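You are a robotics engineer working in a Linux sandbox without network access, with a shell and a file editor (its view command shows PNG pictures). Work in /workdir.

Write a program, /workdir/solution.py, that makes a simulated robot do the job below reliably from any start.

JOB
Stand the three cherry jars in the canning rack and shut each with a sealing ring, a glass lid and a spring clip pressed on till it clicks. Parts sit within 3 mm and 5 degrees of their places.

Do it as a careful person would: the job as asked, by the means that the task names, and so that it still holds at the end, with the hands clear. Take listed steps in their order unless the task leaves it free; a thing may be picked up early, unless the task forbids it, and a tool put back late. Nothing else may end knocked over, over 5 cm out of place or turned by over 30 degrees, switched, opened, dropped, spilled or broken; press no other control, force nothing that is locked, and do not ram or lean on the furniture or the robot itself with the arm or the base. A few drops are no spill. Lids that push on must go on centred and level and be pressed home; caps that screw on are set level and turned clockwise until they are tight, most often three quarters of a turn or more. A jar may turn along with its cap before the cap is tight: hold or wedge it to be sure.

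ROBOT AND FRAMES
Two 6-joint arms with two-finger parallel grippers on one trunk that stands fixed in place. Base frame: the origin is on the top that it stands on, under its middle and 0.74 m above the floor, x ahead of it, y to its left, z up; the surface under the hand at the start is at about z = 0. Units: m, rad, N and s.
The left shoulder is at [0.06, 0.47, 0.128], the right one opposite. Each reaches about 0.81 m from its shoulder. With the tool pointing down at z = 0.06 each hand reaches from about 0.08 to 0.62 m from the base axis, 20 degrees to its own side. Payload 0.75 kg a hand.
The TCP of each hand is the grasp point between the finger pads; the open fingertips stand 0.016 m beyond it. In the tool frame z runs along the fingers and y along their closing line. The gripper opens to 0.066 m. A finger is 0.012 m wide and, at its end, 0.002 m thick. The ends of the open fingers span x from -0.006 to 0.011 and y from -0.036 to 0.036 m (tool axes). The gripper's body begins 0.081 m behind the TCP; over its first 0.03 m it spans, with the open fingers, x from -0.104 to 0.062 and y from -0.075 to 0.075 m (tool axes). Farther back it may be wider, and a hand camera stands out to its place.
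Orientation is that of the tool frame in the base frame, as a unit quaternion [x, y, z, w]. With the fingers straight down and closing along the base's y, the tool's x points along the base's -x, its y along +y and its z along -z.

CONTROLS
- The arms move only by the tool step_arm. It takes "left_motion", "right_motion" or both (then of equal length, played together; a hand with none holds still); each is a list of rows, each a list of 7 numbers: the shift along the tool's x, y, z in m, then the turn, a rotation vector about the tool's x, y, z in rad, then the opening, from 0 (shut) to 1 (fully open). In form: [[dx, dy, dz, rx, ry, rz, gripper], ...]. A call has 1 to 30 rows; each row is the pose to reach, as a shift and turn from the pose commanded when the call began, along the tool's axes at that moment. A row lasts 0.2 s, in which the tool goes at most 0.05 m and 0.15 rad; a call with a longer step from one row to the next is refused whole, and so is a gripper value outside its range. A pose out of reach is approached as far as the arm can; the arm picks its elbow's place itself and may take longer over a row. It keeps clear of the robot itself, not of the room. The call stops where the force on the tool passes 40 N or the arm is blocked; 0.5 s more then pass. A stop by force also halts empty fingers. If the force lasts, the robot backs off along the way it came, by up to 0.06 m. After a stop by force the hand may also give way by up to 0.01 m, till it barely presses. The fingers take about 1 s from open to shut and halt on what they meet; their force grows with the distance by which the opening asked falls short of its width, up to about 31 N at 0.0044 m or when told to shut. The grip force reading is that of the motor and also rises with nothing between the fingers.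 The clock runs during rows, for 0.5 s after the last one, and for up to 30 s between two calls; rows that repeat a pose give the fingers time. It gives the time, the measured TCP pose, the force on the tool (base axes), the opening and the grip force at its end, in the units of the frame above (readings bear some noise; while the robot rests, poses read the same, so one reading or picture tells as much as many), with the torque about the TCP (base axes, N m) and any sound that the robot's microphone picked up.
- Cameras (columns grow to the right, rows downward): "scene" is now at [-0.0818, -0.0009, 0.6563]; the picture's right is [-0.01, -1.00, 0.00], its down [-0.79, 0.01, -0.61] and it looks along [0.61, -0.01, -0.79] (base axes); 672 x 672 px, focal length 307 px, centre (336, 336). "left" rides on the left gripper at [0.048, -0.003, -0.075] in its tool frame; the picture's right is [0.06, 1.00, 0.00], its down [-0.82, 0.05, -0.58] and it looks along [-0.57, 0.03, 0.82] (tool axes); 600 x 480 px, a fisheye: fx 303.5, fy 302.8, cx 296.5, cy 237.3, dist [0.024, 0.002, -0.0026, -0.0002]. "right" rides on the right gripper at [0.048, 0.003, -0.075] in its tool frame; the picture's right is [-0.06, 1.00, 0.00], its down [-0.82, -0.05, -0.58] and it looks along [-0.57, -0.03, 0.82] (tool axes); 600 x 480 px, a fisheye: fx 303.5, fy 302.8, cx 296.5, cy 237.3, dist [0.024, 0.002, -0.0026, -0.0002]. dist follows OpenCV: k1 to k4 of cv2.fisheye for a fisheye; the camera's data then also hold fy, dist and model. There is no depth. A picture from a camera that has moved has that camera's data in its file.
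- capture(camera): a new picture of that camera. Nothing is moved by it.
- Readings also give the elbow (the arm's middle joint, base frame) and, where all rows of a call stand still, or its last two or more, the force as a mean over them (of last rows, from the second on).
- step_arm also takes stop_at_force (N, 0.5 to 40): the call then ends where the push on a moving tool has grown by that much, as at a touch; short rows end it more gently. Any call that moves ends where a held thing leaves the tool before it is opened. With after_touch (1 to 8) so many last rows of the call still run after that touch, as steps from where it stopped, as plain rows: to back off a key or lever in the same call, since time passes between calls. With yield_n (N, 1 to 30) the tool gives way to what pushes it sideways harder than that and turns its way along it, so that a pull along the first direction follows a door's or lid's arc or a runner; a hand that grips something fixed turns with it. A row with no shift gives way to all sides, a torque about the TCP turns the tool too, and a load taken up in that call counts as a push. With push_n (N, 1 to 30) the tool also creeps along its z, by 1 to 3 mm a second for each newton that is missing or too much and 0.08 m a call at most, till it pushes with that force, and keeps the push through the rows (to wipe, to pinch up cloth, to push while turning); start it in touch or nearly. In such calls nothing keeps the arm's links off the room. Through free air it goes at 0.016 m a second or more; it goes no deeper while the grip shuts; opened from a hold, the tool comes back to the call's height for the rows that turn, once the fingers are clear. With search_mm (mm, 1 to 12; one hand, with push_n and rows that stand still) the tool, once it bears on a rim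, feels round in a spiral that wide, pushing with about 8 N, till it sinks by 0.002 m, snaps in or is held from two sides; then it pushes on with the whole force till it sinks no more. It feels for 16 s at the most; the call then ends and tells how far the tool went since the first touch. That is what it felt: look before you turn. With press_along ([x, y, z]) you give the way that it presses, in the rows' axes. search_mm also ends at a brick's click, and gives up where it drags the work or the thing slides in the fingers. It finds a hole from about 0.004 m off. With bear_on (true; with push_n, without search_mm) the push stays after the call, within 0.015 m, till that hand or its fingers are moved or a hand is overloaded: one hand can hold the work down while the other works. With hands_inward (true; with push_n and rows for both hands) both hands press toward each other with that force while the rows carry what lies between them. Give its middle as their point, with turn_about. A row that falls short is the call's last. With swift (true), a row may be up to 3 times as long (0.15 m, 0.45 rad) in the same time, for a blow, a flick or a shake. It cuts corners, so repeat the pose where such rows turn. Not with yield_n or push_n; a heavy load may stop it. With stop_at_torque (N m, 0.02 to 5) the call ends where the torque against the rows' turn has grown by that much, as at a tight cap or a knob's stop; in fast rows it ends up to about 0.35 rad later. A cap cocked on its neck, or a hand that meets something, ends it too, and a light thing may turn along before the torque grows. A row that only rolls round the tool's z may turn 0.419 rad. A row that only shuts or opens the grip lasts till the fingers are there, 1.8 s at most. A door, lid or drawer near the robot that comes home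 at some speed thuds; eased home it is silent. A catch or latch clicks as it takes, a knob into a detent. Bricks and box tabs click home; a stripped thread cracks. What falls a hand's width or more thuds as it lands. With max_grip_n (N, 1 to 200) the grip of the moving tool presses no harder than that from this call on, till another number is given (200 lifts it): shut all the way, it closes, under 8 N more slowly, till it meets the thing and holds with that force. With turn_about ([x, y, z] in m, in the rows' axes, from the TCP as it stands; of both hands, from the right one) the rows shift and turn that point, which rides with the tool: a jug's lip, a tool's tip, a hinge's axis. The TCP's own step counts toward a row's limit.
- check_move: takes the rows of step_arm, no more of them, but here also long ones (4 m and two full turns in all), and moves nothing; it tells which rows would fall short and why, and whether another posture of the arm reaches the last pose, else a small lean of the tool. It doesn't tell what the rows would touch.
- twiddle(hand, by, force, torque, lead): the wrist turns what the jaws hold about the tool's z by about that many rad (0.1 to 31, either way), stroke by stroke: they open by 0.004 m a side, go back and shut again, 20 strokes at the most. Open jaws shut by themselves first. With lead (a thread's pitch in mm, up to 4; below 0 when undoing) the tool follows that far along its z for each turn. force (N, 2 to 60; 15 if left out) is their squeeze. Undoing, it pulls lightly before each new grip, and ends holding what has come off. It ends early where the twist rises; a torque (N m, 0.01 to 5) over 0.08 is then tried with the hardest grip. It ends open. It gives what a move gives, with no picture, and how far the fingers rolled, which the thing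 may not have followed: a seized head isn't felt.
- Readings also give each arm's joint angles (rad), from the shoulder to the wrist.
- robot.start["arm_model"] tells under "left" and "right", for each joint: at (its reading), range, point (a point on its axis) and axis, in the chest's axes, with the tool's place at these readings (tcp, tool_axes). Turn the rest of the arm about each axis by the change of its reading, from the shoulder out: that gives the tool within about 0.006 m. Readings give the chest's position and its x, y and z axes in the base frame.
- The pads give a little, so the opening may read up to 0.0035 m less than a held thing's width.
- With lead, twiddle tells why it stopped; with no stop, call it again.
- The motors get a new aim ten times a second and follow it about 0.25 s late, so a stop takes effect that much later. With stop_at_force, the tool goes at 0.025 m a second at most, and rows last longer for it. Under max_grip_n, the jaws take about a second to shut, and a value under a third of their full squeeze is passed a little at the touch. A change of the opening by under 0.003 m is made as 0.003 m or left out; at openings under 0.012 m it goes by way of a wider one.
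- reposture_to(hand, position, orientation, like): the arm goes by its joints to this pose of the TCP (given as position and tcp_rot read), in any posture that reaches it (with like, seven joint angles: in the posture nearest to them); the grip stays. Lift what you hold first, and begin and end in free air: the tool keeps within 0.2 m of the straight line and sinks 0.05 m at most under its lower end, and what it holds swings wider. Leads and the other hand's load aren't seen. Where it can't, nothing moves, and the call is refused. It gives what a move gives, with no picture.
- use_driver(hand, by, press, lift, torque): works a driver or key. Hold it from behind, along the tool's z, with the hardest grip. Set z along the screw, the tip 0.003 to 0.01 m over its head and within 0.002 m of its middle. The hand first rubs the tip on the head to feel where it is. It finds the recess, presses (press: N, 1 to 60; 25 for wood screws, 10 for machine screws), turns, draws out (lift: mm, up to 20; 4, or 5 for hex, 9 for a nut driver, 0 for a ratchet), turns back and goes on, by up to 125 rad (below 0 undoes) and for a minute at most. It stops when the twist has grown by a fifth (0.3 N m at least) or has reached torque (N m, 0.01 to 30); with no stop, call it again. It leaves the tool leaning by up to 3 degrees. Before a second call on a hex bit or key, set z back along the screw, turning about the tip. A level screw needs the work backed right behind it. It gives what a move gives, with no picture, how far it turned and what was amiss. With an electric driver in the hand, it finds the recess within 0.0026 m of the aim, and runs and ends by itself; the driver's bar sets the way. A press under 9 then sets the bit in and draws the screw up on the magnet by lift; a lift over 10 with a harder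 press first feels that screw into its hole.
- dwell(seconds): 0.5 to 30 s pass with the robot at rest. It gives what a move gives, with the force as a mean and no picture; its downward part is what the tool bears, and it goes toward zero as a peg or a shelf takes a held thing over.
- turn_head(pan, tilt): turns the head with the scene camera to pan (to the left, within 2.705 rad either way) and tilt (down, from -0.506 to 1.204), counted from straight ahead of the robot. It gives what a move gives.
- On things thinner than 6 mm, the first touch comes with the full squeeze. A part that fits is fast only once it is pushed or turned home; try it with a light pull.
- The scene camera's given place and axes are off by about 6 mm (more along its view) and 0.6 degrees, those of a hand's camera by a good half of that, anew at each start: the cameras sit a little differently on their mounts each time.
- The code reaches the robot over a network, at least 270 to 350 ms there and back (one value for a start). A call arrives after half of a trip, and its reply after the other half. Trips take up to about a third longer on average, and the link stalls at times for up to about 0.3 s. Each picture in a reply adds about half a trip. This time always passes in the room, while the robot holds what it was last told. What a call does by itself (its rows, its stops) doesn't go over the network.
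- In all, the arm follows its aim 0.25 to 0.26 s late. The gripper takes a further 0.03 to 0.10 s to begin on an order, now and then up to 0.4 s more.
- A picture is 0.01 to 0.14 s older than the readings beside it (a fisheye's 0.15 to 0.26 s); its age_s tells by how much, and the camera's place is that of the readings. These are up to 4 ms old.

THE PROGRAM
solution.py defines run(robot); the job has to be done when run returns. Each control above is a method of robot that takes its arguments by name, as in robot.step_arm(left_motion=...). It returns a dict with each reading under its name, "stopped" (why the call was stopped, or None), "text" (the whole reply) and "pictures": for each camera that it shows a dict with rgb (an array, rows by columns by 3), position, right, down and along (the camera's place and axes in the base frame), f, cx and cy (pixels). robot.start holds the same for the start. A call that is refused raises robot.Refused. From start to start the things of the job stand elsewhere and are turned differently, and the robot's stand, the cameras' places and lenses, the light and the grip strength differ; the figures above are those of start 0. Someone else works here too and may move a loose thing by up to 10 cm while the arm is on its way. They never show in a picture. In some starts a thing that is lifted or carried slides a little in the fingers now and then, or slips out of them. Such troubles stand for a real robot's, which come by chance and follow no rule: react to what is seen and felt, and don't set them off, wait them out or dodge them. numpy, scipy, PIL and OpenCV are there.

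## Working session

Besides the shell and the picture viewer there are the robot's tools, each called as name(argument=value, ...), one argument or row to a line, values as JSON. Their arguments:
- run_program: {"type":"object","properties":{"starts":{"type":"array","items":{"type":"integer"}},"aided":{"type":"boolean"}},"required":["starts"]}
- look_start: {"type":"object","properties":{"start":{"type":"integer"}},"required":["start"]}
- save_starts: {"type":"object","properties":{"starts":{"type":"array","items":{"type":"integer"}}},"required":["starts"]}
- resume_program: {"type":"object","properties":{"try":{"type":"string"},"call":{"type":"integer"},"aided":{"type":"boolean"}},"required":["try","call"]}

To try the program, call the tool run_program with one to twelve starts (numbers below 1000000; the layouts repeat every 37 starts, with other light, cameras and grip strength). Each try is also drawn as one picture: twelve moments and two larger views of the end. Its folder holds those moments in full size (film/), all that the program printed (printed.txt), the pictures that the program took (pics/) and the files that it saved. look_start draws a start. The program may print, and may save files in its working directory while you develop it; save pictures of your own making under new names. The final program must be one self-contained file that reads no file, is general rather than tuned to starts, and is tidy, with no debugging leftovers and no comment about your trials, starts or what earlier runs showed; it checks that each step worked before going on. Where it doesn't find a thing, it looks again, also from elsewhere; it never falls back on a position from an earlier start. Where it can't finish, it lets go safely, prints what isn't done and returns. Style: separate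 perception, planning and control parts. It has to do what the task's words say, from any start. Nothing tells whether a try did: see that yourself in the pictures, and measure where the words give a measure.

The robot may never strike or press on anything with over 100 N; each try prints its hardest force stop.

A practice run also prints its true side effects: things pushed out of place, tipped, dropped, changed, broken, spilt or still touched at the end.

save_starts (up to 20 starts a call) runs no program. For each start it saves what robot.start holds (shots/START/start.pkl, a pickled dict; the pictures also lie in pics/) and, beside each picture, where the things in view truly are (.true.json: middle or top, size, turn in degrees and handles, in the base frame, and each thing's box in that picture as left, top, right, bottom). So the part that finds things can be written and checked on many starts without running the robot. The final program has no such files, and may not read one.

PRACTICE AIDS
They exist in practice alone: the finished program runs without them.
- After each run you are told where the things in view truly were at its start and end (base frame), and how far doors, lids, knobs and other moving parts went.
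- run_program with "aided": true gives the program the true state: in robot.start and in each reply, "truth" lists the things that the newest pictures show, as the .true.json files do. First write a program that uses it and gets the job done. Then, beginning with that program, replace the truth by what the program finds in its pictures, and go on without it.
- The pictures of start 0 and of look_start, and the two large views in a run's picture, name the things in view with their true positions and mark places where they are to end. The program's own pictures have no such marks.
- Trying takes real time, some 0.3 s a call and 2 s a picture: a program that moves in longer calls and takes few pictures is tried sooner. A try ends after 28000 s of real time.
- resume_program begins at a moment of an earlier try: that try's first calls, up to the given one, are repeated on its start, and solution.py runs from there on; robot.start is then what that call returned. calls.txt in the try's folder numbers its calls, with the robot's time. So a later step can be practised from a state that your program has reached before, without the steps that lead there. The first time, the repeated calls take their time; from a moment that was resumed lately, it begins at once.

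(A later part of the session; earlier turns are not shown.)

run_program(
  starts=[111,112,113,114,115,116,117,118,119,120,121,122],
  aided=true,
)

```text
start 111: the program ran to its end; ended at 2548 s after 1076 calls; force stops 0; side effects: none; picture: runs/045_start111/film.png
truly, at the start (base frame, m): canning rack middle [0.379, 0.043, 0.023], turned -82.0 degrees; open cherry jar middle [0.161, 0.165, 0.042], turned 170.0 degrees; sealing ring middle [0.348, -0.159, 0.022], turned -89.0 degrees; glass lid middle [0.198, -0.282, 0.01], turned 170.0 degrees; open cherry jar middle [0.147, 0.328, 0.042], turned 149.0 degrees; sealing ring middle [0.35, -0.249, 0.022], turned -89.0 degrees; glass lid middle [0.216, -0.439, 0.01], turned -70.0 degrees; open cherry jar middle [0.295, 0.379, 0.042], turned -119.0 degrees; sealing ring middle [0.352, -0.339, 0.022], turned -89.0 degrees; glass lid middle [0.561, -0.272, 0.01], turned -164.0 degrees; spring clip middle [0.401, 0.525, 0.007], turned 107.0 degrees; spring clip middle [0.323, 0.215, 0.012], turned 167.0 degrees; spring clip middle [0.318, 0.49, 0.011], turned -45.0 degrees; ring board middle [0.395, -0.247, 0.011], turned -89.0 degrees; clip board middle [0.388, 0.345, 0.019], turned -90.0 degrees; leaflet middle [0.652, 0.021, 0.133], turned -94.0 degrees
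truly, at the end (base frame, m): canning rack middle [0.379, 0.043, 0.023], turned -82.0 degrees; open cherry jar middle [0.441, 0.051, 0.052], turned -140.0 degrees; sealing ring middle [0.338, 0.089, 0.094], turned 128.0 degrees; glass lid middle [0.441, 0.051, 0.096], turned 72.0 degrees; open cherry jar middle [0.341, 0.092, 0.052], turned 117.0 degrees; sealing ring middle [0.351, -0.017, 0.094], turned 112.0 degrees; glass lid middle [0.355, -0.016, 0.096], turned 116.0 degrees; open cherry jar middle [0.356, -0.015, 0.052], turned -155.0 degrees; sealing ring middle [0.444, 0.055, 0.094], turned -37.0 degrees; glass lid middle [0.341, 0.091, 0.096], turned 91.0 degrees; spring clip middle [0.341, 0.092, 0.099], turned -53.0 degrees; spring clip middle [0.441, 0.051, 0.099], turned -36.0 degrees; spring clip middle [0.356, -0.015, 0.099], turned -67.0 degrees; clip board middle [0.388, 0.345, 0.019], turned -90.0 degrees; canning pot middle [0.628, 0.51, 0.085], turned -90.0 degrees; ring board middle [0.394, -0.248, 0.011], turned -89.0 degrees
lid for cup 3: injected drop at [-9.  7.]
lid for cup 3: it has fallen
lid among the jars: the fingers don't get down round it
lid for cup 3: the ring under it is no longer in its place
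clip for cup 3: injected drop at [-55.  20.]
clip for cup 3: it has fallen
All three jars are in the rack and shut.

start 112: the program ran to its end; ended at 2646 s after 1153 calls; force stops 0; side effects: none; picture: runs/045_start112/film.png
truly, at the start (base frame, m): canning rack middle [0.328, 0.079, 0.023], turned -94.0 degrees; open cherry jar middle [0.184, 0.277, 0.042], turned -165.0 degrees; sealing ring middle [0.278, -0.105, 0.022], turned -90.0 degrees; glass lid middle [0.456, -0.19, 0.01], turned -171.0 degrees; open cherry jar middle [0.267, 0.413, 0.042], turned -143.0 degrees; sealing ring middle [0.278, -0.195, 0.022], turned -90.0 degrees; glass lid middle [0.571, -0.279, 0.01], turned -151.0 degrees; open cherry jar middle [0.27, 0.543, 0.042], turned -30.0 degrees; sealing ring middle [0.278, -0.285, 0.022], turned -90.0 degrees; glass lid middle [0.305, -0.405, 0.01], turned -20.0 degrees; spring clip middle [0.441, 0.262, 0.007], turned -115.0 degrees; spring clip middle [0.49, 0.49, 0.007], turned -89.0 degrees; spring clip middle [0.395, 0.538, 0.012], turned -40.0 degrees; ring board middle [0.323, -0.195, 0.011], turned -90.0 degrees; leaflet middle [0.615, 0.155, 0.133], turned -90.0 degrees; clip board middle [0.376, 0.38, 0.019], turned -90.0 degrees
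truly, at the end (base frame, m): canning rack middle [0.328, 0.079, 0.023], turned -94.0 degrees; open cherry jar middle [0.293, 0.027, 0.052], turned 172.0 degrees; sealing ring middle [0.302, 0.14, 0.094], turned -19.0 degrees; glass lid middle [0.39, 0.075, 0.096], turned 92.0 degrees; open cherry jar middle [0.3, 0.135, 0.052], turned -126.0 degrees; sealing ring middle [0.294, 0.022, 0.094], turned -169.0 degrees; glass lid middle [0.3, 0.135, 0.096], turned -94.0 degrees; open cherry jar middle [0.389, 0.075, 0.052], turned 131.0 degrees; sealing ring middle [0.389, 0.07, 0.094], turned 177.0 degrees; glass lid middle [0.293, 0.027, 0.096], turned 179.0 degrees; spring clip middle [0.389, 0.075, 0.099], turned -3.0 degrees; spring clip middle [0.3, 0.135, 0.099], turned -20.0 degrees; spring clip middle [0.293, 0.027, 0.099], turned 10.0 degrees; clip board middle [0.376, 0.38, 0.019], turned -90.0 degrees; canning pot middle [0.638, 0.545, 0.085], turned -93.0 degrees
lid for cup 2: injected drop at [-32.  22.]
lid for cup 2: a pose is out of the right arm's reach
lid among the jars: there is no way to move it
lid among the jars: the fingers don't get down round it
clip for cup 1: injected drop at [49. 46.]
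clip for cup 1: it has fallen
All three jars are in the rack and shut.

start 113: the program ran to its end; ended at 3502 s after 1472 calls; force stops 0; side effects: none; picture: runs/045_start113/film.png
truly, at the start (base frame, m): canning rack middle [0.34, 0.097, 0.023], turned -93.0 degrees; open cherry jar middle [0.12, 0.116, 0.042], turned -9.0 degrees; sealing ring middle [0.278, -0.105, 0.022], turned -90.0 degrees; glass lid middle [0.144, -0.018, 0.01], turned -62.0 degrees; open cherry jar middle [0.27, 0.41, 0.042], turned 86.0 degrees; sealing ring middle [0.278, -0.195, 0.022], turned -90.0 degrees; glass lid middle [0.396, -0.259, 0.018], turned 36.0 degrees; open cherry jar middle [0.216, 0.547, 0.042], turned 162.0 degrees; sealing ring middle [0.278, -0.285, 0.022], turned -90.0 degrees; glass lid middle [0.484, -0.11, 0.01], turned -46.0 degrees; spring clip middle [0.315, 0.314, 0.007], turned -78.0 degrees; spring clip middle [0.436, 0.466, 0.015], turned 68.0 degrees; spring clip middle [0.484, 0.348, 0.007], turned -43.0 degrees; ring board middle [0.323, -0.195, 0.011], turned -90.0 degrees; clip board middle [0.406, 0.393, 0.019], turned -92.0 degrees; leaflet middle [0.641, -0.005, 0.133], turned -91.0 degrees
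truly, at the end (base frame, m): canning rack middle [0.338, 0.1, 0.023], turned -94.0 degrees; open cherry jar middle [0.311, 0.156, 0.052], turned 53.0 degrees; sealing ring middle [0.308, 0.048, 0.094], turned -95.0 degrees; glass lid middle [0.401, 0.095, 0.096], turned -148.0 degrees; open cherry jar middle [0.303, 0.049, 0.052], turned 151.0 degrees; sealing ring middle [0.401, 0.099, 0.094], turned 173.0 degrees; glass lid middle [0.312, 0.157, 0.096], turned 92.0 degrees; open cherry jar middle [0.401, 0.094, 0.052], turned 94.0 degrees; sealing ring middle [0.312, 0.161, 0.094], turned -6.0 degrees; glass lid middle [0.081, 0.042, 0.01], turned -154.0 degrees; spring clip middle [0.401, 0.094, 0.099], turned -6.0 degrees; spring clip middle [0.436, 0.466, 0.015], turned 68.0 degrees; spring clip middle [0.311, 0.156, 0.099], turned 176.0 degrees; clip board middle [0.406, 0.393, 0.019], turned -92.0 degrees; canning pot middle [0.628, 0.56, 0.085], turned -90.0 degrees
ring for cup 3: injected drop at [-67.  19.]
ring for cup 3: it has fallen
ring among the jars: the left arm was stopped: stopped in row 6 (left hand): the held thing left the tool; the commanded pose is now the measured one
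ring for cup 3: it has fallen
lid for cup 2: it is not where it was seen
lid for cup 2: no lid is to be found
lid for cup 2: no lid is to be found
lid for cup 2: no lid is to be found
lid for cup 2: no lid is to be found
lid for cup 2: no lid is to be found
lid for cup 2: no lid is to be found
lid for cup 2: no lid is to be found
lid for cup 2: no lid is to be found
lid for cup 2: no lid is to be found
lid for cup 2: no lid is to be found
lid for cup 2: no lid is to be found
lid for cup 2: no lid is to be found
lid for cup 2: no lid is to be found
clip for cup 1: injected drop at [12.  5.]
clip for cup 1: it has fallen
clip among the jars: the fingers did not close on it as they should
clip among the jars: there is no way to move it
Not done: lid for cup 2; clip for cup 2

start 114: the program ran to its end; ended at 3217 s after 1252 calls; force stops 0; side effects: none; picture: runs/045_start114/film.png
truly, at the start (base frame, m): canning rack middle [0.316, 0.011, 0.023], turned -83.0 degrees; open cherry jar middle [0.214, 0.238, 0.042], turned -93.0 degrees; sealing ring middle [0.357, -0.227, 0.022], turned -85.0 degrees; glass lid middle [0.468, -0.312, 0.018], turned -159.0 degrees; open cherry jar middle [0.487, 0.232, 0.042], turned 51.0 degrees; sealing ring middle [0.365, -0.317, 0.022], turned -85.0 degrees; glass lid middle [0.029, -0.102, 0.01], turned 0.0 degrees; open cherry jar middle [0.244, 0.441, 0.042], turned -171.0 degrees; sealing ring middle [0.372, -0.406, 0.022], turned -85.0 degrees; glass lid middle [0.455, -0.457, 0.014], turned 14.0 degrees; spring clip middle [0.308, 0.246, 0.007], turned 47.0 degrees; spring clip middle [0.402, 0.466, 0.007], turned -155.0 degrees; spring clip middle [0.418, 0.25, 0.015], turned -93.0 degrees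; clip board middle [0.386, 0.293, 0.019], turned -92.0 degrees; ring board middle [0.41, -0.313, 0.011], turned -85.0 degrees; leaflet middle [0.661, 0.039, 0.133], turned -89.0 degrees
truly, at the end (base frame, m): canning rack middle [0.316, 0.011, 0.023], turned -83.0 degrees; open cherry jar middle [0.279, 0.061, 0.052], turned -112.0 degrees; sealing ring middle [0.275, 0.059, 0.094], turned 113.0 degrees; glass lid middle [0.378, 0.019, 0.096], turned -135.0 degrees; open cherry jar middle [0.378, 0.018, 0.052], turned 15.0 degrees; sealing ring middle [0.374, 0.017, 0.094], turned 111.0 degrees; glass lid middle [0.292, -0.046, 0.096], turned -107.0 degrees; open cherry jar middle [0.292, -0.046, 0.052], turned 132.0 degrees; sealing ring middle [0.297, -0.044, 0.094], turned -67.0 degrees; glass lid middle [0.28, 0.061, 0.096], turned -178.0 degrees; spring clip middle [0.378, 0.018, 0.099], turned 111.0 degrees; spring clip middle [0.351, -0.043, 0.032], turned 133.0 degrees; spring clip middle [0.292, -0.046, 0.099], turned -68.0 degrees; ring board middle [0.41, -0.313, 0.011], turned -85.0 degrees; clip board middle [0.386, 0.293, 0.019], turned -92.0 degrees; canning pot middle [0.628, 0.46, 0.085], turned -90.0 degrees
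lid for cup 3: injected drop at [56. 21.]
lid for cup 3: it has fallen
lid among the jars: the fingers did not close on it as they should
clip for cup 2: the left arm was stopped: stopped in row 7 (left hand): the held thing left the tool; the commanded pose is now the measured one
clip for cup 2: it has fallen
clip for cup 1: injected drop at [12.  5.]
clip for cup 1: it has fallen
clip among the jars: the fingers did not close on it as they should
clip among the jars: the fingers did not close on it as they should
clip among the jars: the fingers did not close on it as they should
clip among the jars: the fingers did not close on it as they should
clip among the jars: the fingers did not close on it as they should
clip among the jars: the fingers did not close on it as they should
clip among the jars: the fingers did not close on it as they should
clip among the jars: the fingers did not close on it as they should
clip among the jars: the fingers did not close on it as they should
clip among the jars: the fingers did not close on it as they should
clip among the jars: the fingers did not close on it as they should
clip among the jars: the fingers did not close on it as they should
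clip among the jars: the fingers did not close on it as they should
clip among the jars: it has moved
clip among the jars: the fingers did not close on it as they should
clip for cup 1: the fingers did not close on it as they should
clip for cup 1: the fingers did not close on it as they should
clip for cup 1: the fingers did not close on it as they should
clip for cup 1: the fingers did not close on it as they should
clip for cup 1: the fingers did not close on it as they should
clip for cup 1: the fingers did not close on it as they should
clip for cup 1: the fingers did not close on it as they should
clip for cup 1: the fingers did not close on it as they should
clip for cup 1: the fingers did not close on it as they should
clip for cup 1: it has moved
clip for cup 1: the fingers did not close on it as they should
Not done: clip for cup 1

start 115: the program ran to its end; ended at 2383 s after 1043 calls; force stops 1, the hardest at 41 N; side effects: none; picture: runs/045_start115/film.png
truly, at the start (base frame, m): canning rack middle [0.261, 0.035, 0.023], turned -97.0 degrees; open cherry jar middle [0.24, 0.218, 0.042], turned 146.0 degrees; sealing ring middle [0.228, -0.155, 0.022], turned -90.0 degrees; glass lid middle [0.117, -0.287, 0.01], turned -19.0 degrees; open cherry jar middle [0.075, 0.24, 0.042], turned -141.0 degrees; sealing ring middle [0.228, -0.245, 0.022], turned -90.0 degrees; glass lid middle [0.315, -0.299, 0.018], turned 58.0 degrees; open cherry jar middle [0.22, 0.462, 0.042], turned 49.0 degrees; sealing ring middle [0.228, -0.335, 0.022], turned -90.0 degrees; glass lid middle [0.232, -0.457, 0.01], turned 12.0 degrees; spring clip middle [0.429, 0.158, 0.007], turned 82.0 degrees; spring clip middle [0.345, 0.285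, 0.015], turned -87.0 degrees; spring clip middle [0.396, 0.537, 0.011], turned 49.0 degrees; ring board middle [0.273, -0.245, 0.011], turned -90.0 degrees; leaflet middle [0.597, 0.018, 0.133], turned -98.0 degrees; clip board middle [0.364, 0.373, 0.019], turned -82.0 degrees
truly, at the end (base frame, m): canning rack middle [0.261, 0.035, 0.023], turned -97.0 degrees; open cherry jar middle [0.224, -0.014, 0.052], turned 125.0 degrees; sealing ring middle [0.226, -0.01, 0.094], turned -22.0 degrees; glass lid middle [0.322, 0.027, 0.096], turned -132.0 degrees; open cherry jar middle [0.237, 0.093, 0.052], turned 7.0 degrees; sealing ring middle [0.322, 0.032, 0.094], turned -6.0 degrees; glass lid middle [0.236, 0.092, 0.096], turned -25.0 degrees; open cherry jar middle [0.322, 0.028, 0.052], turned 6.0 degrees; sealing ring middle [0.232, 0.091, 0.094], turned 113.0 degrees; glass lid middle [0.224, -0.014, 0.096], turned 118.0 degrees; spring clip middle [0.322, 0.028, 0.099], turned 173.0 degrees; spring clip middle [0.237, 0.093, 0.099], turned 112.0 degrees; spring clip middle [0.224, -0.014, 0.099], turned 158.0 degrees; clip board middle [0.364, 0.373, 0.019], turned -82.0 degrees; canning pot middle [0.578, 0.51, 0.085], turned -90.0 degrees; ring board middle [0.273, -0.245, 0.011], turned -90.0 degrees
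jar for cup 3: it has moved
jar for cup 3: it is not where it was seen
lid for cup 2: injected drop at [-54.  33.]
lid for cup 2: it has fallen
clip for cup 1: injected drop at [35. 21.]
clip for cup 1: it has fallen
clip among the jars: the left arm was stopped: stopped in row 6 (left hand): the force on the tool passed its limit at 41 N (the readings are from after the stop); the commanded pose is now the measured one
All three jars are in the rack and shut.

start 116: the program ran to its end; ended at 3916 s after 1472 calls; force stops 0; side effects: none; picture: runs/045_start116/film.png
truly, at the start (base frame, m): canning rack middle [0.388, -0.098, 0.023], turned 165.0 degrees; open cherry jar middle [0.13, -0.026, 0.042], turned -78.0 degrees; sealing ring middle [0.278, -0.305, 0.022], turned -90.0 degrees; glass lid middle [0.479, -0.356, 0.01], turned 168.0 degrees; open cherry jar middle [0.165, 0.124, 0.042], turned 170.0 degrees; sealing ring middle [0.278, -0.395, 0.022], turned -90.0 degrees; glass lid middle [0.434, -0.45, 0.016], turned -15.0 degrees; open cherry jar middle [0.147, 0.296, 0.042], turned 7.0 degrees; sealing ring middle [0.278, -0.485, 0.022], turned -90.0 degrees; glass lid middle [0.125, -0.275, 0.01], turned 14.0 degrees; spring clip middle [0.294, 0.08, 0.007], turned 41.0 degrees; spring clip middle [0.384, 0.24, 0.013], turned -146.0 degrees; spring clip middle [0.383, 0.319, 0.011], turned 72.0 degrees; clip board middle [0.422, 0.209, 0.019], turned -102.0 degrees; ring board middle [0.323, -0.395, 0.011], turned -90.0 degrees; leaflet middle [0.659, -0.103, 0.133], turned -91.0 degrees
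truly, at the end (base frame, m): canning rack middle [0.317, -0.074, 0.023], turned 163.0 degrees; open cherry jar middle [0.275, -0.029, 0.052], turned -100.0 degrees; sealing ring middle [0.301, -0.129, 0.094], turned -33.0 degrees; glass lid middle [0.379, -0.06, 0.096], turned -34.0 degrees; open cherry jar middle [0.298, -0.133, 0.052], turned 154.0 degrees; sealing ring middle [0.382, -0.057, 0.094], turned -47.0 degrees; glass lid middle [0.298, -0.134, 0.096], turned 30.0 degrees; open cherry jar middle [0.378, -0.06, 0.052], turned 16.0 degrees; sealing ring middle [0.278, -0.024, 0.094], turned -33.0 degrees; glass lid middle [0.274, -0.03, 0.096], turned 100.0 degrees; spring clip middle [0.298, -0.133, 0.099], turned 149.0 degrees; spring clip middle [0.384, 0.24, 0.013], turned -146.0 degrees; spring clip middle [0.327, -0.104, 0.031], turned -22.0 degrees; ring board middle [0.323, -0.395, 0.011], turned -90.0 degrees
clip among the jars: the fingers did not close on it as they should
clip among the jars: the fingers did not close on it as they should
clip among the jars: the fingers did not close on it as they should
clip among the jars: the fingers did not close on it as they should
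clip among the jars: the fingers did not close on it as they should
clip among the jars: the fingers did not close on it as they should
clip among the jars: the fingers did not close on it as they should
clip among the jars: the fingers did not close on it as they should
clip among the jars: the fingers did not close on it as they should
clip among the jars: the fingers did not close on it as they should
clip among the jars: the fingers did not close on it as they should
clip among the jars: the fingers did not close on it as they should
clip among the jars: the fingers did not close on it as they should
clip for cup 3: the fingers did not close on it as they should
clip for cup 3: the fingers did not close on it as they should
clip for cup 3: the fingers did not close on it as they should
clip for cup 3: the fingers did not close on it as they should
clip for cup 3: the fingers did not close on it as they should
clip for cup 3: the fingers did not close on it as they should
clip for cup 3: the fingers did not close on it as they should
clip for cup 3: the fingers did not close on it as they should
clip for cup 3: the fingers did not close on it as they should
clip for cup 3: the fingers did not close on it as they should
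clip for cup 1: the fingers did not close on it as they should
clip for cup 1: the fingers did not close on it as they should
clip for cup 1: the fingers did not close on it as they should
clip for cup 1: the fingers did not close on it as they should
clip for cup 1: the fingers did not close on it as they should
clip for cup 1: the fingers did not close on it as they should
clip for cup 1: the fingers did not close on it as they should
clip for cup 1: the fingers did not close on it as they should
clip for cup 1: the fingers did not close on it as they should
clip for cup 1: the fingers did not close on it as they should
clip for cup 1: the fingers did not close on it as they should
clip for cup 1: the fingers did not close on it as they should
clip for cup 1: the fingers did not close on it as they should
clip for cup 1: the fingers did not close on it as they should
clip for cup 1: the fingers did not close on it as they should
Not done: clip for cup 1; clip for cup 3

start 117: the program ran to its end; ended at 2545 s after 1151 calls; force stops 0; side effects: none; picture: runs/045_start117/film.png
truly, at the start (base frame, m): canning rack middle [0.358, 0.012, 0.023], turned -96.0 degrees; open cherry jar middle [0.136, -0.031, 0.042], turned -99.0 degrees; sealing ring middle [0.365, -0.195, 0.022], turned -105.0 degrees; glass lid middle [0.435, -0.408, 0.018], turned 160.0 degrees; open cherry jar middle [0.223, 0.249, 0.042], turned -63.0 degrees; sealing ring middle [0.341, -0.281, 0.022], turned -105.0 degrees; glass lid middle [0.103, -0.311, 0.01], turned 90.0 degrees; open cherry jar middle [0.228, 0.453, 0.042], turned -131.0 degrees; sealing ring middle [0.317, -0.368, 0.022], turned -105.0 degrees; glass lid middle [0.148, -0.186, 0.01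], turned -72.0 degrees; spring clip middle [0.455, 0.422, 0.011], turned -33.0 degrees; spring clip middle [0.336, 0.272, 0.012], turned -42.0 degrees; spring clip middle [0.455, 0.347, 0.007], turned -105.0 degrees; clip board middle [0.388, 0.295, 0.019], turned -90.0 degrees; leaflet middle [0.636, -0.083, 0.133], turned -90.0 degrees; ring board middle [0.385, -0.293, 0.011], turned -105.0 degrees
truly, at the end (base frame, m): canning rack middle [0.358, 0.012, 0.023], turned -96.0 degrees; open cherry jar middle [0.321, -0.038, 0.052], turned 117.0 degrees; sealing ring middle [0.316, -0.039, 0.094], turned -81.0 degrees; glass lid middle [0.333, 0.07, 0.096], turned 18.0 degrees; open cherry jar middle [0.419, 0.006, 0.052], turned 159.0 degrees; sealing ring middle [0.414, 0.004, 0.094], turned 114.0 degrees; glass lid middle [0.321, -0.037, 0.096], turned -142.0 degrees; open cherry jar middle [0.333, 0.069, 0.052], turned 156.0 degrees; sealing ring middle [0.335, 0.073, 0.094], turned -21.0 degrees; glass lid middle [0.419, 0.006, 0.096], turned 163.0 degrees; spring clip middle [0.342, 0.019, 0.031], turned 158.0 degrees; spring clip middle [0.419, 0.006, 0.099], turned -68.0 degrees; spring clip middle [0.321, -0.038, 0.099], turned 99.0 degrees; clip board middle [0.388, 0.295, 0.019], turned -90.0 degrees; ring board middle [0.385, -0.293, 0.011], turned -105.0 degrees; canning pot middle [0.628, 0.46, 0.085], turned -90.0 degrees
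ring for cup 2: injected drop at [-12.   6.]
ring for cup 2: it has fallen
clip for cup 1: injected drop at [-11.  10.]
clip for cup 1: it has fallen
clip among the jars: there is no way to move it
clip among the jars: the fingers did not close on it as they should
clip among the jars: there is no way to move it
clip among the jars: there is no way to move it
clip among the jars: there is no way to move it
clip among the jars: there is no way to move it
clip among the jars: there is no way to move it
clip among the jars: there is no way to move it
clip among the jars: there is no way to move it
clip among the jars: there is no way to move it
clip among the jars: there is no way to move it
clip among the jars: there is no way to move it
clip for cup 1: there is no way to move it
clip for cup 1: there is no way to move it
clip for cup 1: there is no way to move it
clip for cup 1: there is no way to move it
clip for cup 1: there is no way to move it
clip for cup 1: there is no way to move it
clip for cup 1: there is no way to move it
clip for cup 1: there is no way to move it
clip for cup 1: there is no way to move it
clip for cup 1: there is no way to move it
Not done: clip for cup 1

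start 118: the program ran to its end; ended at 3537 s after 1277 calls; force stops 0; side effects: none; picture: runs/045_start118/film.png
truly, at the start (base frame, m): canning rack middle [0.37, -0.015, 0.023], turned -94.0 degrees; open cherry jar middle [0.17, 0.063, 0.042], turned 59.0 degrees; sealing ring middle [0.278, -0.205, 0.022], turned -90.0 degrees; glass lid middle [0.575, -0.319, 0.01], turned 7.0 degrees; open cherry jar middle [0.137, 0.26, 0.042], turned 108.0 degrees; sealing ring middle [0.278, -0.295, 0.022], turned -90.0 degrees; glass lid middle [0.083, -0.104, 0.01], turned -51.0 degrees; open cherry jar middle [0.272, 0.445, 0.042], turned -125.0 degrees; sealing ring middle [0.278, -0.385, 0.022], turned -90.0 degrees; glass lid middle [0.355, -0.184, 0.018], turned 94.0 degrees; spring clip middle [0.419, 0.278, 0.014], turned 24.0 degrees; spring clip middle [0.411, 0.396, 0.015], turned -109.0 degrees; spring clip middle [0.48, 0.168, 0.007], turned -38.0 degrees; ring board middle [0.323, -0.295, 0.011], turned -90.0 degrees; clip board middle [0.375, 0.311, 0.019], turned -87.0 degrees; leaflet middle [0.641, -0.022, 0.133], turned -90.0 degrees
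truly, at the end (base frame, m): canning rack middle [0.37, -0.015, 0.023], turned -94.0 degrees; open cherry jar middle [0.431, -0.02, 0.052], turned 32.0 degrees; sealing ring middle [0.427, -0.022, 0.094], turned 116.0 degrees; glass lid middle [0.343, 0.041, 0.096], turned 44.0 degrees; open cherry jar middle [0.336, -0.067, 0.052], turned 113.0 degrees; sealing ring middle [0.338, 0.039, 0.094], turned 117.0 degrees; glass lid middle [0.335, -0.068, 0.096], turned 46.0 degrees; open cherry jar middle [0.342, 0.041, 0.052], turned -161.0 degrees; sealing ring middle [0.34, -0.065, 0.094], turned -67.0 degrees; glass lid middle [0.431, -0.02, 0.096], turned -37.0 degrees; spring clip middle [0.342, 0.041, 0.099], turned 115.0 degrees; spring clip middle [0.336, -0.067, 0.099], turned -65.0 degrees; spring clip middle [0.431, -0.02, 0.099], turned 115.0 degrees; clip board middle [0.375, 0.311, 0.019], turned -87.0 degrees; ring board middle [0.323, -0.295, 0.011], turned -90.0 degrees; canning pot middle [0.628, 0.46, 0.085], turned -90.0 degrees
ring for cup 3: injected drop at [ -0. -62.]
ring for cup 3: it has fallen
ring for cup 3: it does not sit as it should
clip for cup 3: the left arm was stopped: stopped in row 22 (left hand): the held thing left the tool; the commanded pose is now the measured one
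clip for cup 3: it has fallen
clip among the jars: it is not where it was seen
clip among the jars: the fingers did not close on it as they should
clip among the jars: the fingers did not close on it as they should
clip among the jars: there is no way to move it
clip among the jars: the fingers did not close on it as they should
clip among the jars: it has moved
clip among the jars: it has moved
clip among the jars: it has moved
clip among the jars: there is no way to move it
clip among the jars: it is not where it was seen
clip among the jars: the fingers did not close on it as they should
clip among the jars: it has moved
clip among the jars: it has moved
clip among the jars: it is not where it was seen
clip among the jars: the fingers did not close on it as they should
clip for cup 1: the fingers did not close on it as they should
clip for cup 1: it is not where it was seen
clip for cup 1: injected drop at [-51.  24.]
clip for cup 1: a pose is out of the left arm's reach
All three jars are in the rack and shut.

start 119: the program ran to its end; ended at 3507 s after 1380 calls; force stops 0; side effects: none; picture: runs/045_start119/film.png
truly, at the start (base frame, m): canning rack middle [0.406, -0.039, 0.023], turned -92.0 degrees; open cherry jar middle [0.105, 0.086, 0.042], turned -43.0 degrees; sealing ring middle [0.335, -0.264, 0.022], turned -102.0 degrees; glass lid middle [0.176, -0.22, 0.01], turned -77.0 degrees; open cherry jar middle [0.469, 0.13, 0.042], turned 4.0 degrees; sealing ring middle [0.316, -0.352, 0.022], turned -102.0 degrees; glass lid middle [0.419, -0.417, 0.018], turned 137.0 degrees; open cherry jar middle [0.096, 0.24, 0.042], turned 88.0 degrees; sealing ring middle [0.297, -0.44, 0.022], turned -102.0 degrees;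 glass lid middle [0.398, -0.514, 0.016], turned 62.0 degrees; spring clip middle [0.476, 0.236, 0.007], turned 122.0 degrees; spring clip middle [0.313, 0.296, 0.012], turned 48.0 degrees; spring clip middle [0.332, 0.225, 0.015], turned 98.0 degrees; clip board middle [0.375, 0.256, 0.019], turned -87.0 degrees; ring board middle [0.36, -0.362, 0.011], turned -102.0 degrees; leaflet middle [0.656, -0.066, 0.133], turned -92.0 degrees
truly, at the end (base frame, m): canning rack middle [0.406, -0.039, 0.023], turned -92.0 degrees; open cherry jar middle [0.469, -0.041, 0.052], turned -121.0 degrees; sealing ring middle [0.378, 0.02, 0.094], turned -11.0 degrees; glass lid middle [0.377, 0.016, 0.096], turned 93.0 degrees; open cherry jar middle [0.373, -0.092, 0.052], turned -34.0 degrees; sealing ring middle [0.376, -0.089, 0.094], turned -55.0 degrees; glass lid middle [0.47, -0.041, 0.096], turned 95.0 degrees; open cherry jar middle [0.377, 0.015, 0.052], turned 119.0 degrees; sealing ring middle [0.472, -0.037, 0.094], turned -42.0 degrees; glass lid middle [0.372, -0.092, 0.096], turned 153.0 degrees; spring clip middle [0.469, -0.041, 0.099], turned 90.0 degrees; spring clip middle [0.377, 0.015, 0.099], turned -17.0 degrees; spring clip middle [0.373, -0.092, 0.099], turned -62.0 degrees; ring board middle [0.36, -0.362, 0.011], turned -103.0 degrees; clip board middle [0.375, 0.256, 0.019], turned -87.0 degrees
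ring for cup 3: injected drop at [52. 24.]
ring for cup 3: it has fallen
clip for cup 3: injected drop at [-47.  20.]
clip for cup 3: it has fallen
clip among the jars: the fingers don't get down round it
clip among the jars: the fingers don't get down round it
clip among the jars: the fingers don't get down round it
clip for cup 1: the lid under it is no longer in its place
lid for cup 1: the fingers did not close on it as they should
lid for cup 1: it is not where it was seen
lid among the jars: there is no way to move it
lid among the jars: there is no way to move it
lid among the jars: there is no way to move it
lid among the jars: there is no way to move it
lid among the jars: it has moved
lid among the jars: it has moved
lid among the jars: it has moved
lid among the jars: there is no way to move it
lid among the jars: there is no way to move it
lid among the jars: it has moved
lid among the jars: there is no way to move it
lid among the jars: there is no way to move it
lid among the jars: there is no way to move it
All three jars are in the rack and shut.

start 120: the program ran to its end; ended at 2333 s after 1004 calls; force stops 0; side effects: none; picture: runs/045_start120/film.png
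truly, at the start (base frame, m): canning rack middle [0.319, -0.083, 0.023], turned -92.0 degrees; open cherry jar middle [0.294, 0.086, 0.042], turned 174.0 degrees; sealing ring middle [0.257, -0.282, 0.022], turned -91.0 degrees; glass lid middle [0.371, -0.247, 0.018], turned 177.0 degrees; open cherry jar middle [0.098, 0.258, 0.042], turned 176.0 degrees; sealing ring middle [0.255, -0.372, 0.022], turned -91.0 degrees; glass lid middle [0.155, -0.583, 0.01], turned 158.0 degrees; open cherry jar middle [0.137, -0.024, 0.042], turned -158.0 degrees; sealing ring middle [0.253, -0.462, 0.022], turned -91.0 degrees; glass lid middle [0.502, -0.322, 0.01], turned 87.0 degrees; spring clip middle [0.237, 0.192, 0.007], turned 64.0 degrees; spring clip middle [0.209, 0.351, 0.007], turned -21.0 degrees; spring clip middle [0.31, 0.231, 0.007], turned 90.0 degrees; ring board middle [0.3, -0.373, 0.011], turned -91.0 degrees; canning pot middle [0.628, 0.36, 0.085], turned -90.0 degrees; clip board middle [0.388, 0.195, 0.019], turned -90.0 degrees
truly, at the end (base frame, m): canning rack middle [0.281, -0.102, 0.023], turned -136.0 degrees; open cherry jar middle [0.298, -0.042, 0.052], turned 118.0 degrees; sealing ring middle [0.293, -0.043, 0.094], turned -76.0 degrees; glass lid middle [0.324, -0.146, 0.096], turned -70.0 degrees; open cherry jar middle [0.324, -0.146, 0.052], turned 54.0 degrees; sealing ring middle [0.226, -0.115, 0.094], turned -75.0 degrees; glass lid middle [0.298, -0.042, 0.096], turned -134.0 degrees; open cherry jar middle [0.221, -0.116, 0.052], turned -4.0 degrees; sealing ring middle [0.327, -0.142, 0.094], turned -45.0 degrees; glass lid middle [0.221, -0.116, 0.096], turned 9.0 degrees; spring clip middle [0.298, -0.042, 0.099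], turned -76.0 degrees; spring clip middle [0.221, -0.116, 0.099], turned -76.0 degrees; spring clip middle [0.324, -0.146, 0.099], turned -46.0 degrees; ring board middle [0.3, -0.373, 0.011], turned -91.0 degrees
ring for cup 3: injected drop at [ 10. -58.]
ring for cup 3: it has fallen
ring for cup 3: it does not sit as it should
clip for cup 3: it has moved
clip for cup 1: injected drop at [-39.  25.]
clip for cup 1: it has fallen
All three jars are in the rack and shut.

start 121: the program ran to its end; ended at 2740 s after 1167 calls; force stops 0; side effects: none; picture: runs/045_start121/film.png
truly, at the start (base frame, m): canning rack middle [0.312, -0.121, 0.023], turned 88.0 degrees; open cherry jar middle [0.24, 0.069, 0.042], turned 168.0 degrees; sealing ring middle [0.278, -0.305, 0.022], turned -90.0 degrees; glass lid middle [0.139, -0.253, 0.01], turned 94.0 degrees; open cherry jar middle [0.26, 0.269, 0.042], turned -157.0 degrees; sealing ring middle [0.278, -0.395, 0.022], turned -90.0 degrees; glass lid middle [0.426, -0.471, 0.018], turned 116.0 degrees; open cherry jar middle [0.151, 0.293, 0.042], turned 85.0 degrees; sealing ring middle [0.278, -0.485, 0.022], turned -90.0 degrees; glass lid middle [0.461, -0.295, 0.01], turned 94.0 degrees; spring clip middle [0.433, 0.093, 0.007], turned 39.0 degrees; spring clip middle [0.198, 0.117, 0.007], turned 46.0 degrees; spring clip middle [0.233, 0.374, 0.007], turned -23.0 degrees; canning pot middle [0.628, 0.36, 0.085], turned -90.0 degrees; clip board middle [0.41, 0.23, 0.019], turned -102.0 degrees; ring board middle [0.323, -0.395, 0.011], turned -90.0 degrees
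truly, at the end (base frame, m): canning rack middle [0.312, -0.121, 0.023], turned 88.0 degrees; open cherry jar middle [0.344, -0.069, 0.052], turned -158.0 degrees; sealing ring middle [0.339, -0.068, 0.094], turned 89.0 degrees; glass lid middle [0.341, -0.175, 0.096], turned -21.0 degrees; open cherry jar middle [0.249, -0.12, 0.052], turned 153.0 degrees; sealing ring middle [0.244, -0.121, 0.094], turned -77.0 degrees; glass lid middle [0.344, -0.068, 0.096], turned 171.0 degrees; open cherry jar middle [0.341, -0.176, 0.052], turned 7.0 degrees; sealing ring middle [0.34, -0.18, 0.094], turned 177.0 degrees; glass lid middle [0.249, -0.119, 0.096], turned 103.0 degrees; spring clip middle [0.249, -0.12, 0.099], turned -76.0 degrees; spring clip middle [0.341, -0.176, 0.099], turned 178.0 degrees; spring clip middle [0.344, -0.069, 0.099], turned -91.0 degrees; ring board middle [0.323, -0.395, 0.011], turned -90.0 degrees
ring for cup 1: injected drop at [ -0. -41.]
ring for cup 1: it has fallen
ring among the jars: there is no way to move it
clip for cup 1: injected drop at [46. 25.]
clip for cup 1: it has fallen
clip among the jars: the left arm was stopped: stopped in row 8 (left hand): the held thing left the tool; the commanded pose is now the measured one
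clip among the jars: it has fallen
clip for cup 3: the left arm was stopped: stopped in row 6 (left hand): the held thing left the tool; the commanded pose is now the measured one
clip for cup 3: it has fallen
All three jars are in the rack and shut.

start 122: the program ran to its end; ended at 2043 s after 887 calls; force stops 0; side effects: none; picture: runs/045_start122/film.png
truly, at the start (base frame, m): canning rack middle [0.349, -0.108, 0.023], turned -93.0 degrees; open cherry jar middle [0.124, 0.044, 0.042], turned -113.0 degrees; sealing ring middle [0.301, -0.361, 0.022], turned -83.0 degrees; glass lid middle [0.052, -0.262, 0.01], turned -18.0 degrees; open cherry jar middle [0.099, 0.175, 0.042], turned -122.0 degrees; sealing ring middle [0.313, -0.45, 0.022], turned -83.0 degrees; glass lid middle [0.472, -0.42, 0.014], turned 35.0 degrees; open cherry jar middle [0.12, 0.282, 0.042], turned -82.0 degrees; sealing ring middle [0.325, -0.539, 0.022], turned -83.0 degrees; glass lid middle [0.473, -0.528, 0.018], turned 9.0 degrees; spring clip middle [0.485, 0.129, 0.007], turned 100.0 degrees; spring clip middle [0.346, 0.295, 0.015], turned 91.0 degrees; spring clip middle [0.256, 0.207, 0.007], turned -117.0 degrees; ring board middle [0.358, -0.444, 0.011], turned -83.0 degrees; clip board middle [0.38, 0.209, 0.019], turned -95.0 degrees; leaflet middle [0.65, -0.187, 0.133], turned -91.0 degrees
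truly, at the end (base frame, m): canning rack middle [0.339, -0.12, 0.023], turned -96.0 degrees; open cherry jar middle [0.301, -0.17, 0.052], turned -159.0 degrees; sealing ring middle [0.306, -0.17, 0.094], turned -83.0 degrees; glass lid middle [0.301, -0.171, 0.096], turned 106.0 degrees; open cherry jar middle [0.314, -0.064, 0.052], turned -100.0 degrees; sealing ring middle [0.403, -0.122, 0.094], turned -22.0 degrees; glass lid middle [0.313, -0.063, 0.096], turned -31.0 degrees; open cherry jar middle [0.401, -0.126, 0.052], turned 10.0 degrees; sealing ring middle [0.317, -0.061, 0.094], turned -51.0 degrees; glass lid middle [0.401, -0.127, 0.096], turned 50.0 degrees; spring clip middle [0.314, -0.064, 0.099], turned -51.0 degrees; spring clip middle [0.301, -0.17, 0.099], turned 99.0 degrees; spring clip middle [0.401, -0.126, 0.099], turned 159.0 degrees; ring board middle [0.358, -0.444, 0.011], turned -82.0 degrees
ring for cup 2: injected drop at [-4.  3.]
ring for cup 2: it has fallen
lid for cup 1: injected drop at [ -6. -56.]
lid for cup 1: it has fallen
All three jars are in the rack and shut.
```

```bash
cd /workdir; ls runs | tail -15; cat dev/t2.sh; wc -l dev/src/*; ls runs/045_start113
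```

```text
044_start109
044_start110
044_start99
045_start111
045_start112
045_start113
045_start114
045_start115
045_start116
045_start117
045_start118
045_start119
045_start120
045_start121
045_start122
#!/bin/sh
# t2.sh run from to : compact trace
awk -v a=$2 -v b=$3 '$1>=a && $1<=b' runs/$1/trace.txt | grep -v -E " (rack [lr] after_look \[|trim |cal |jar under|carry len|survey|===== [jrlc])" | sed -E 's/^ *([0-9]+) +[0-9]+s +/\1 /; s/\[ +/[/g; s/  +/ /g; s/\. / /g; s/\.\]/]/g; s/ \[.(bring|let_go|pick|advance|seat|travel|play|recover|do|shift|dislodge|set_down|carry|go|aim|prepare|lower).*//' | cut -c1-140
   328 dev/src/10_geometry.py
    48 dev/src/20_parts.py
   149 dev/src/30_calibration.py
   374 dev/src/40_finding.py
   154 dev/src/45_fallen.py
   320 dev/src/50_planning.py
   397 dev/src/55_handling.py
   253 dev/src/60_control.py
    97 dev/src/70_workcell.py
   284 dev/src/80_scout.py
   312 dev/src/90_job.py
  2716 total
calls.txt
ck_clip0_1430.pkl
ck_clip0_951.pkl
ck_clip0_973.pkl
ck_clip0_997.pkl
ck_clip2_882.pkl
ck_clip2_905.pkl
ck_dis_1044.pkl
ck_dis_1072.pkl
ck_dis_1095.pkl
ck_dis_1116.pkl
ck_dis_1123.pkl
ck_dis_1146.pkl
ck_dis_1169.pkl
ck_dis_1195.pkl
ck_dis_254.pkl
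ck_dis_293.pkl
ck_jar0_1259.pkl
ck_jar0_163.pkl
ck_jar1_1220.pkl
ck_jar1_131.pkl
ck_jar2_99.pkl
ck_lid0_1387.pkl
ck_lid0_382.pkl
ck_lid1_468.pkl
ck_lid1_492.pkl
ck_lid1_612.pkl
ck_lid1_684.pkl
ck_lid1_756.pkl
ck_lid1_828.pkl
ck_lid1_882.pkl
ck_lid2_426.pkl
ck_ring0_1293.pkl
ck_ring0_194.pkl
ck_ring1_1329.pkl
ck_ring1_1351.pkl
ck_ring1_348.pkl
ck_ring2_226.pkl
ck_ring2_317.pkl
film
film.png
log.pkl
pics
printed.txt
solution.py
trace.txt
```

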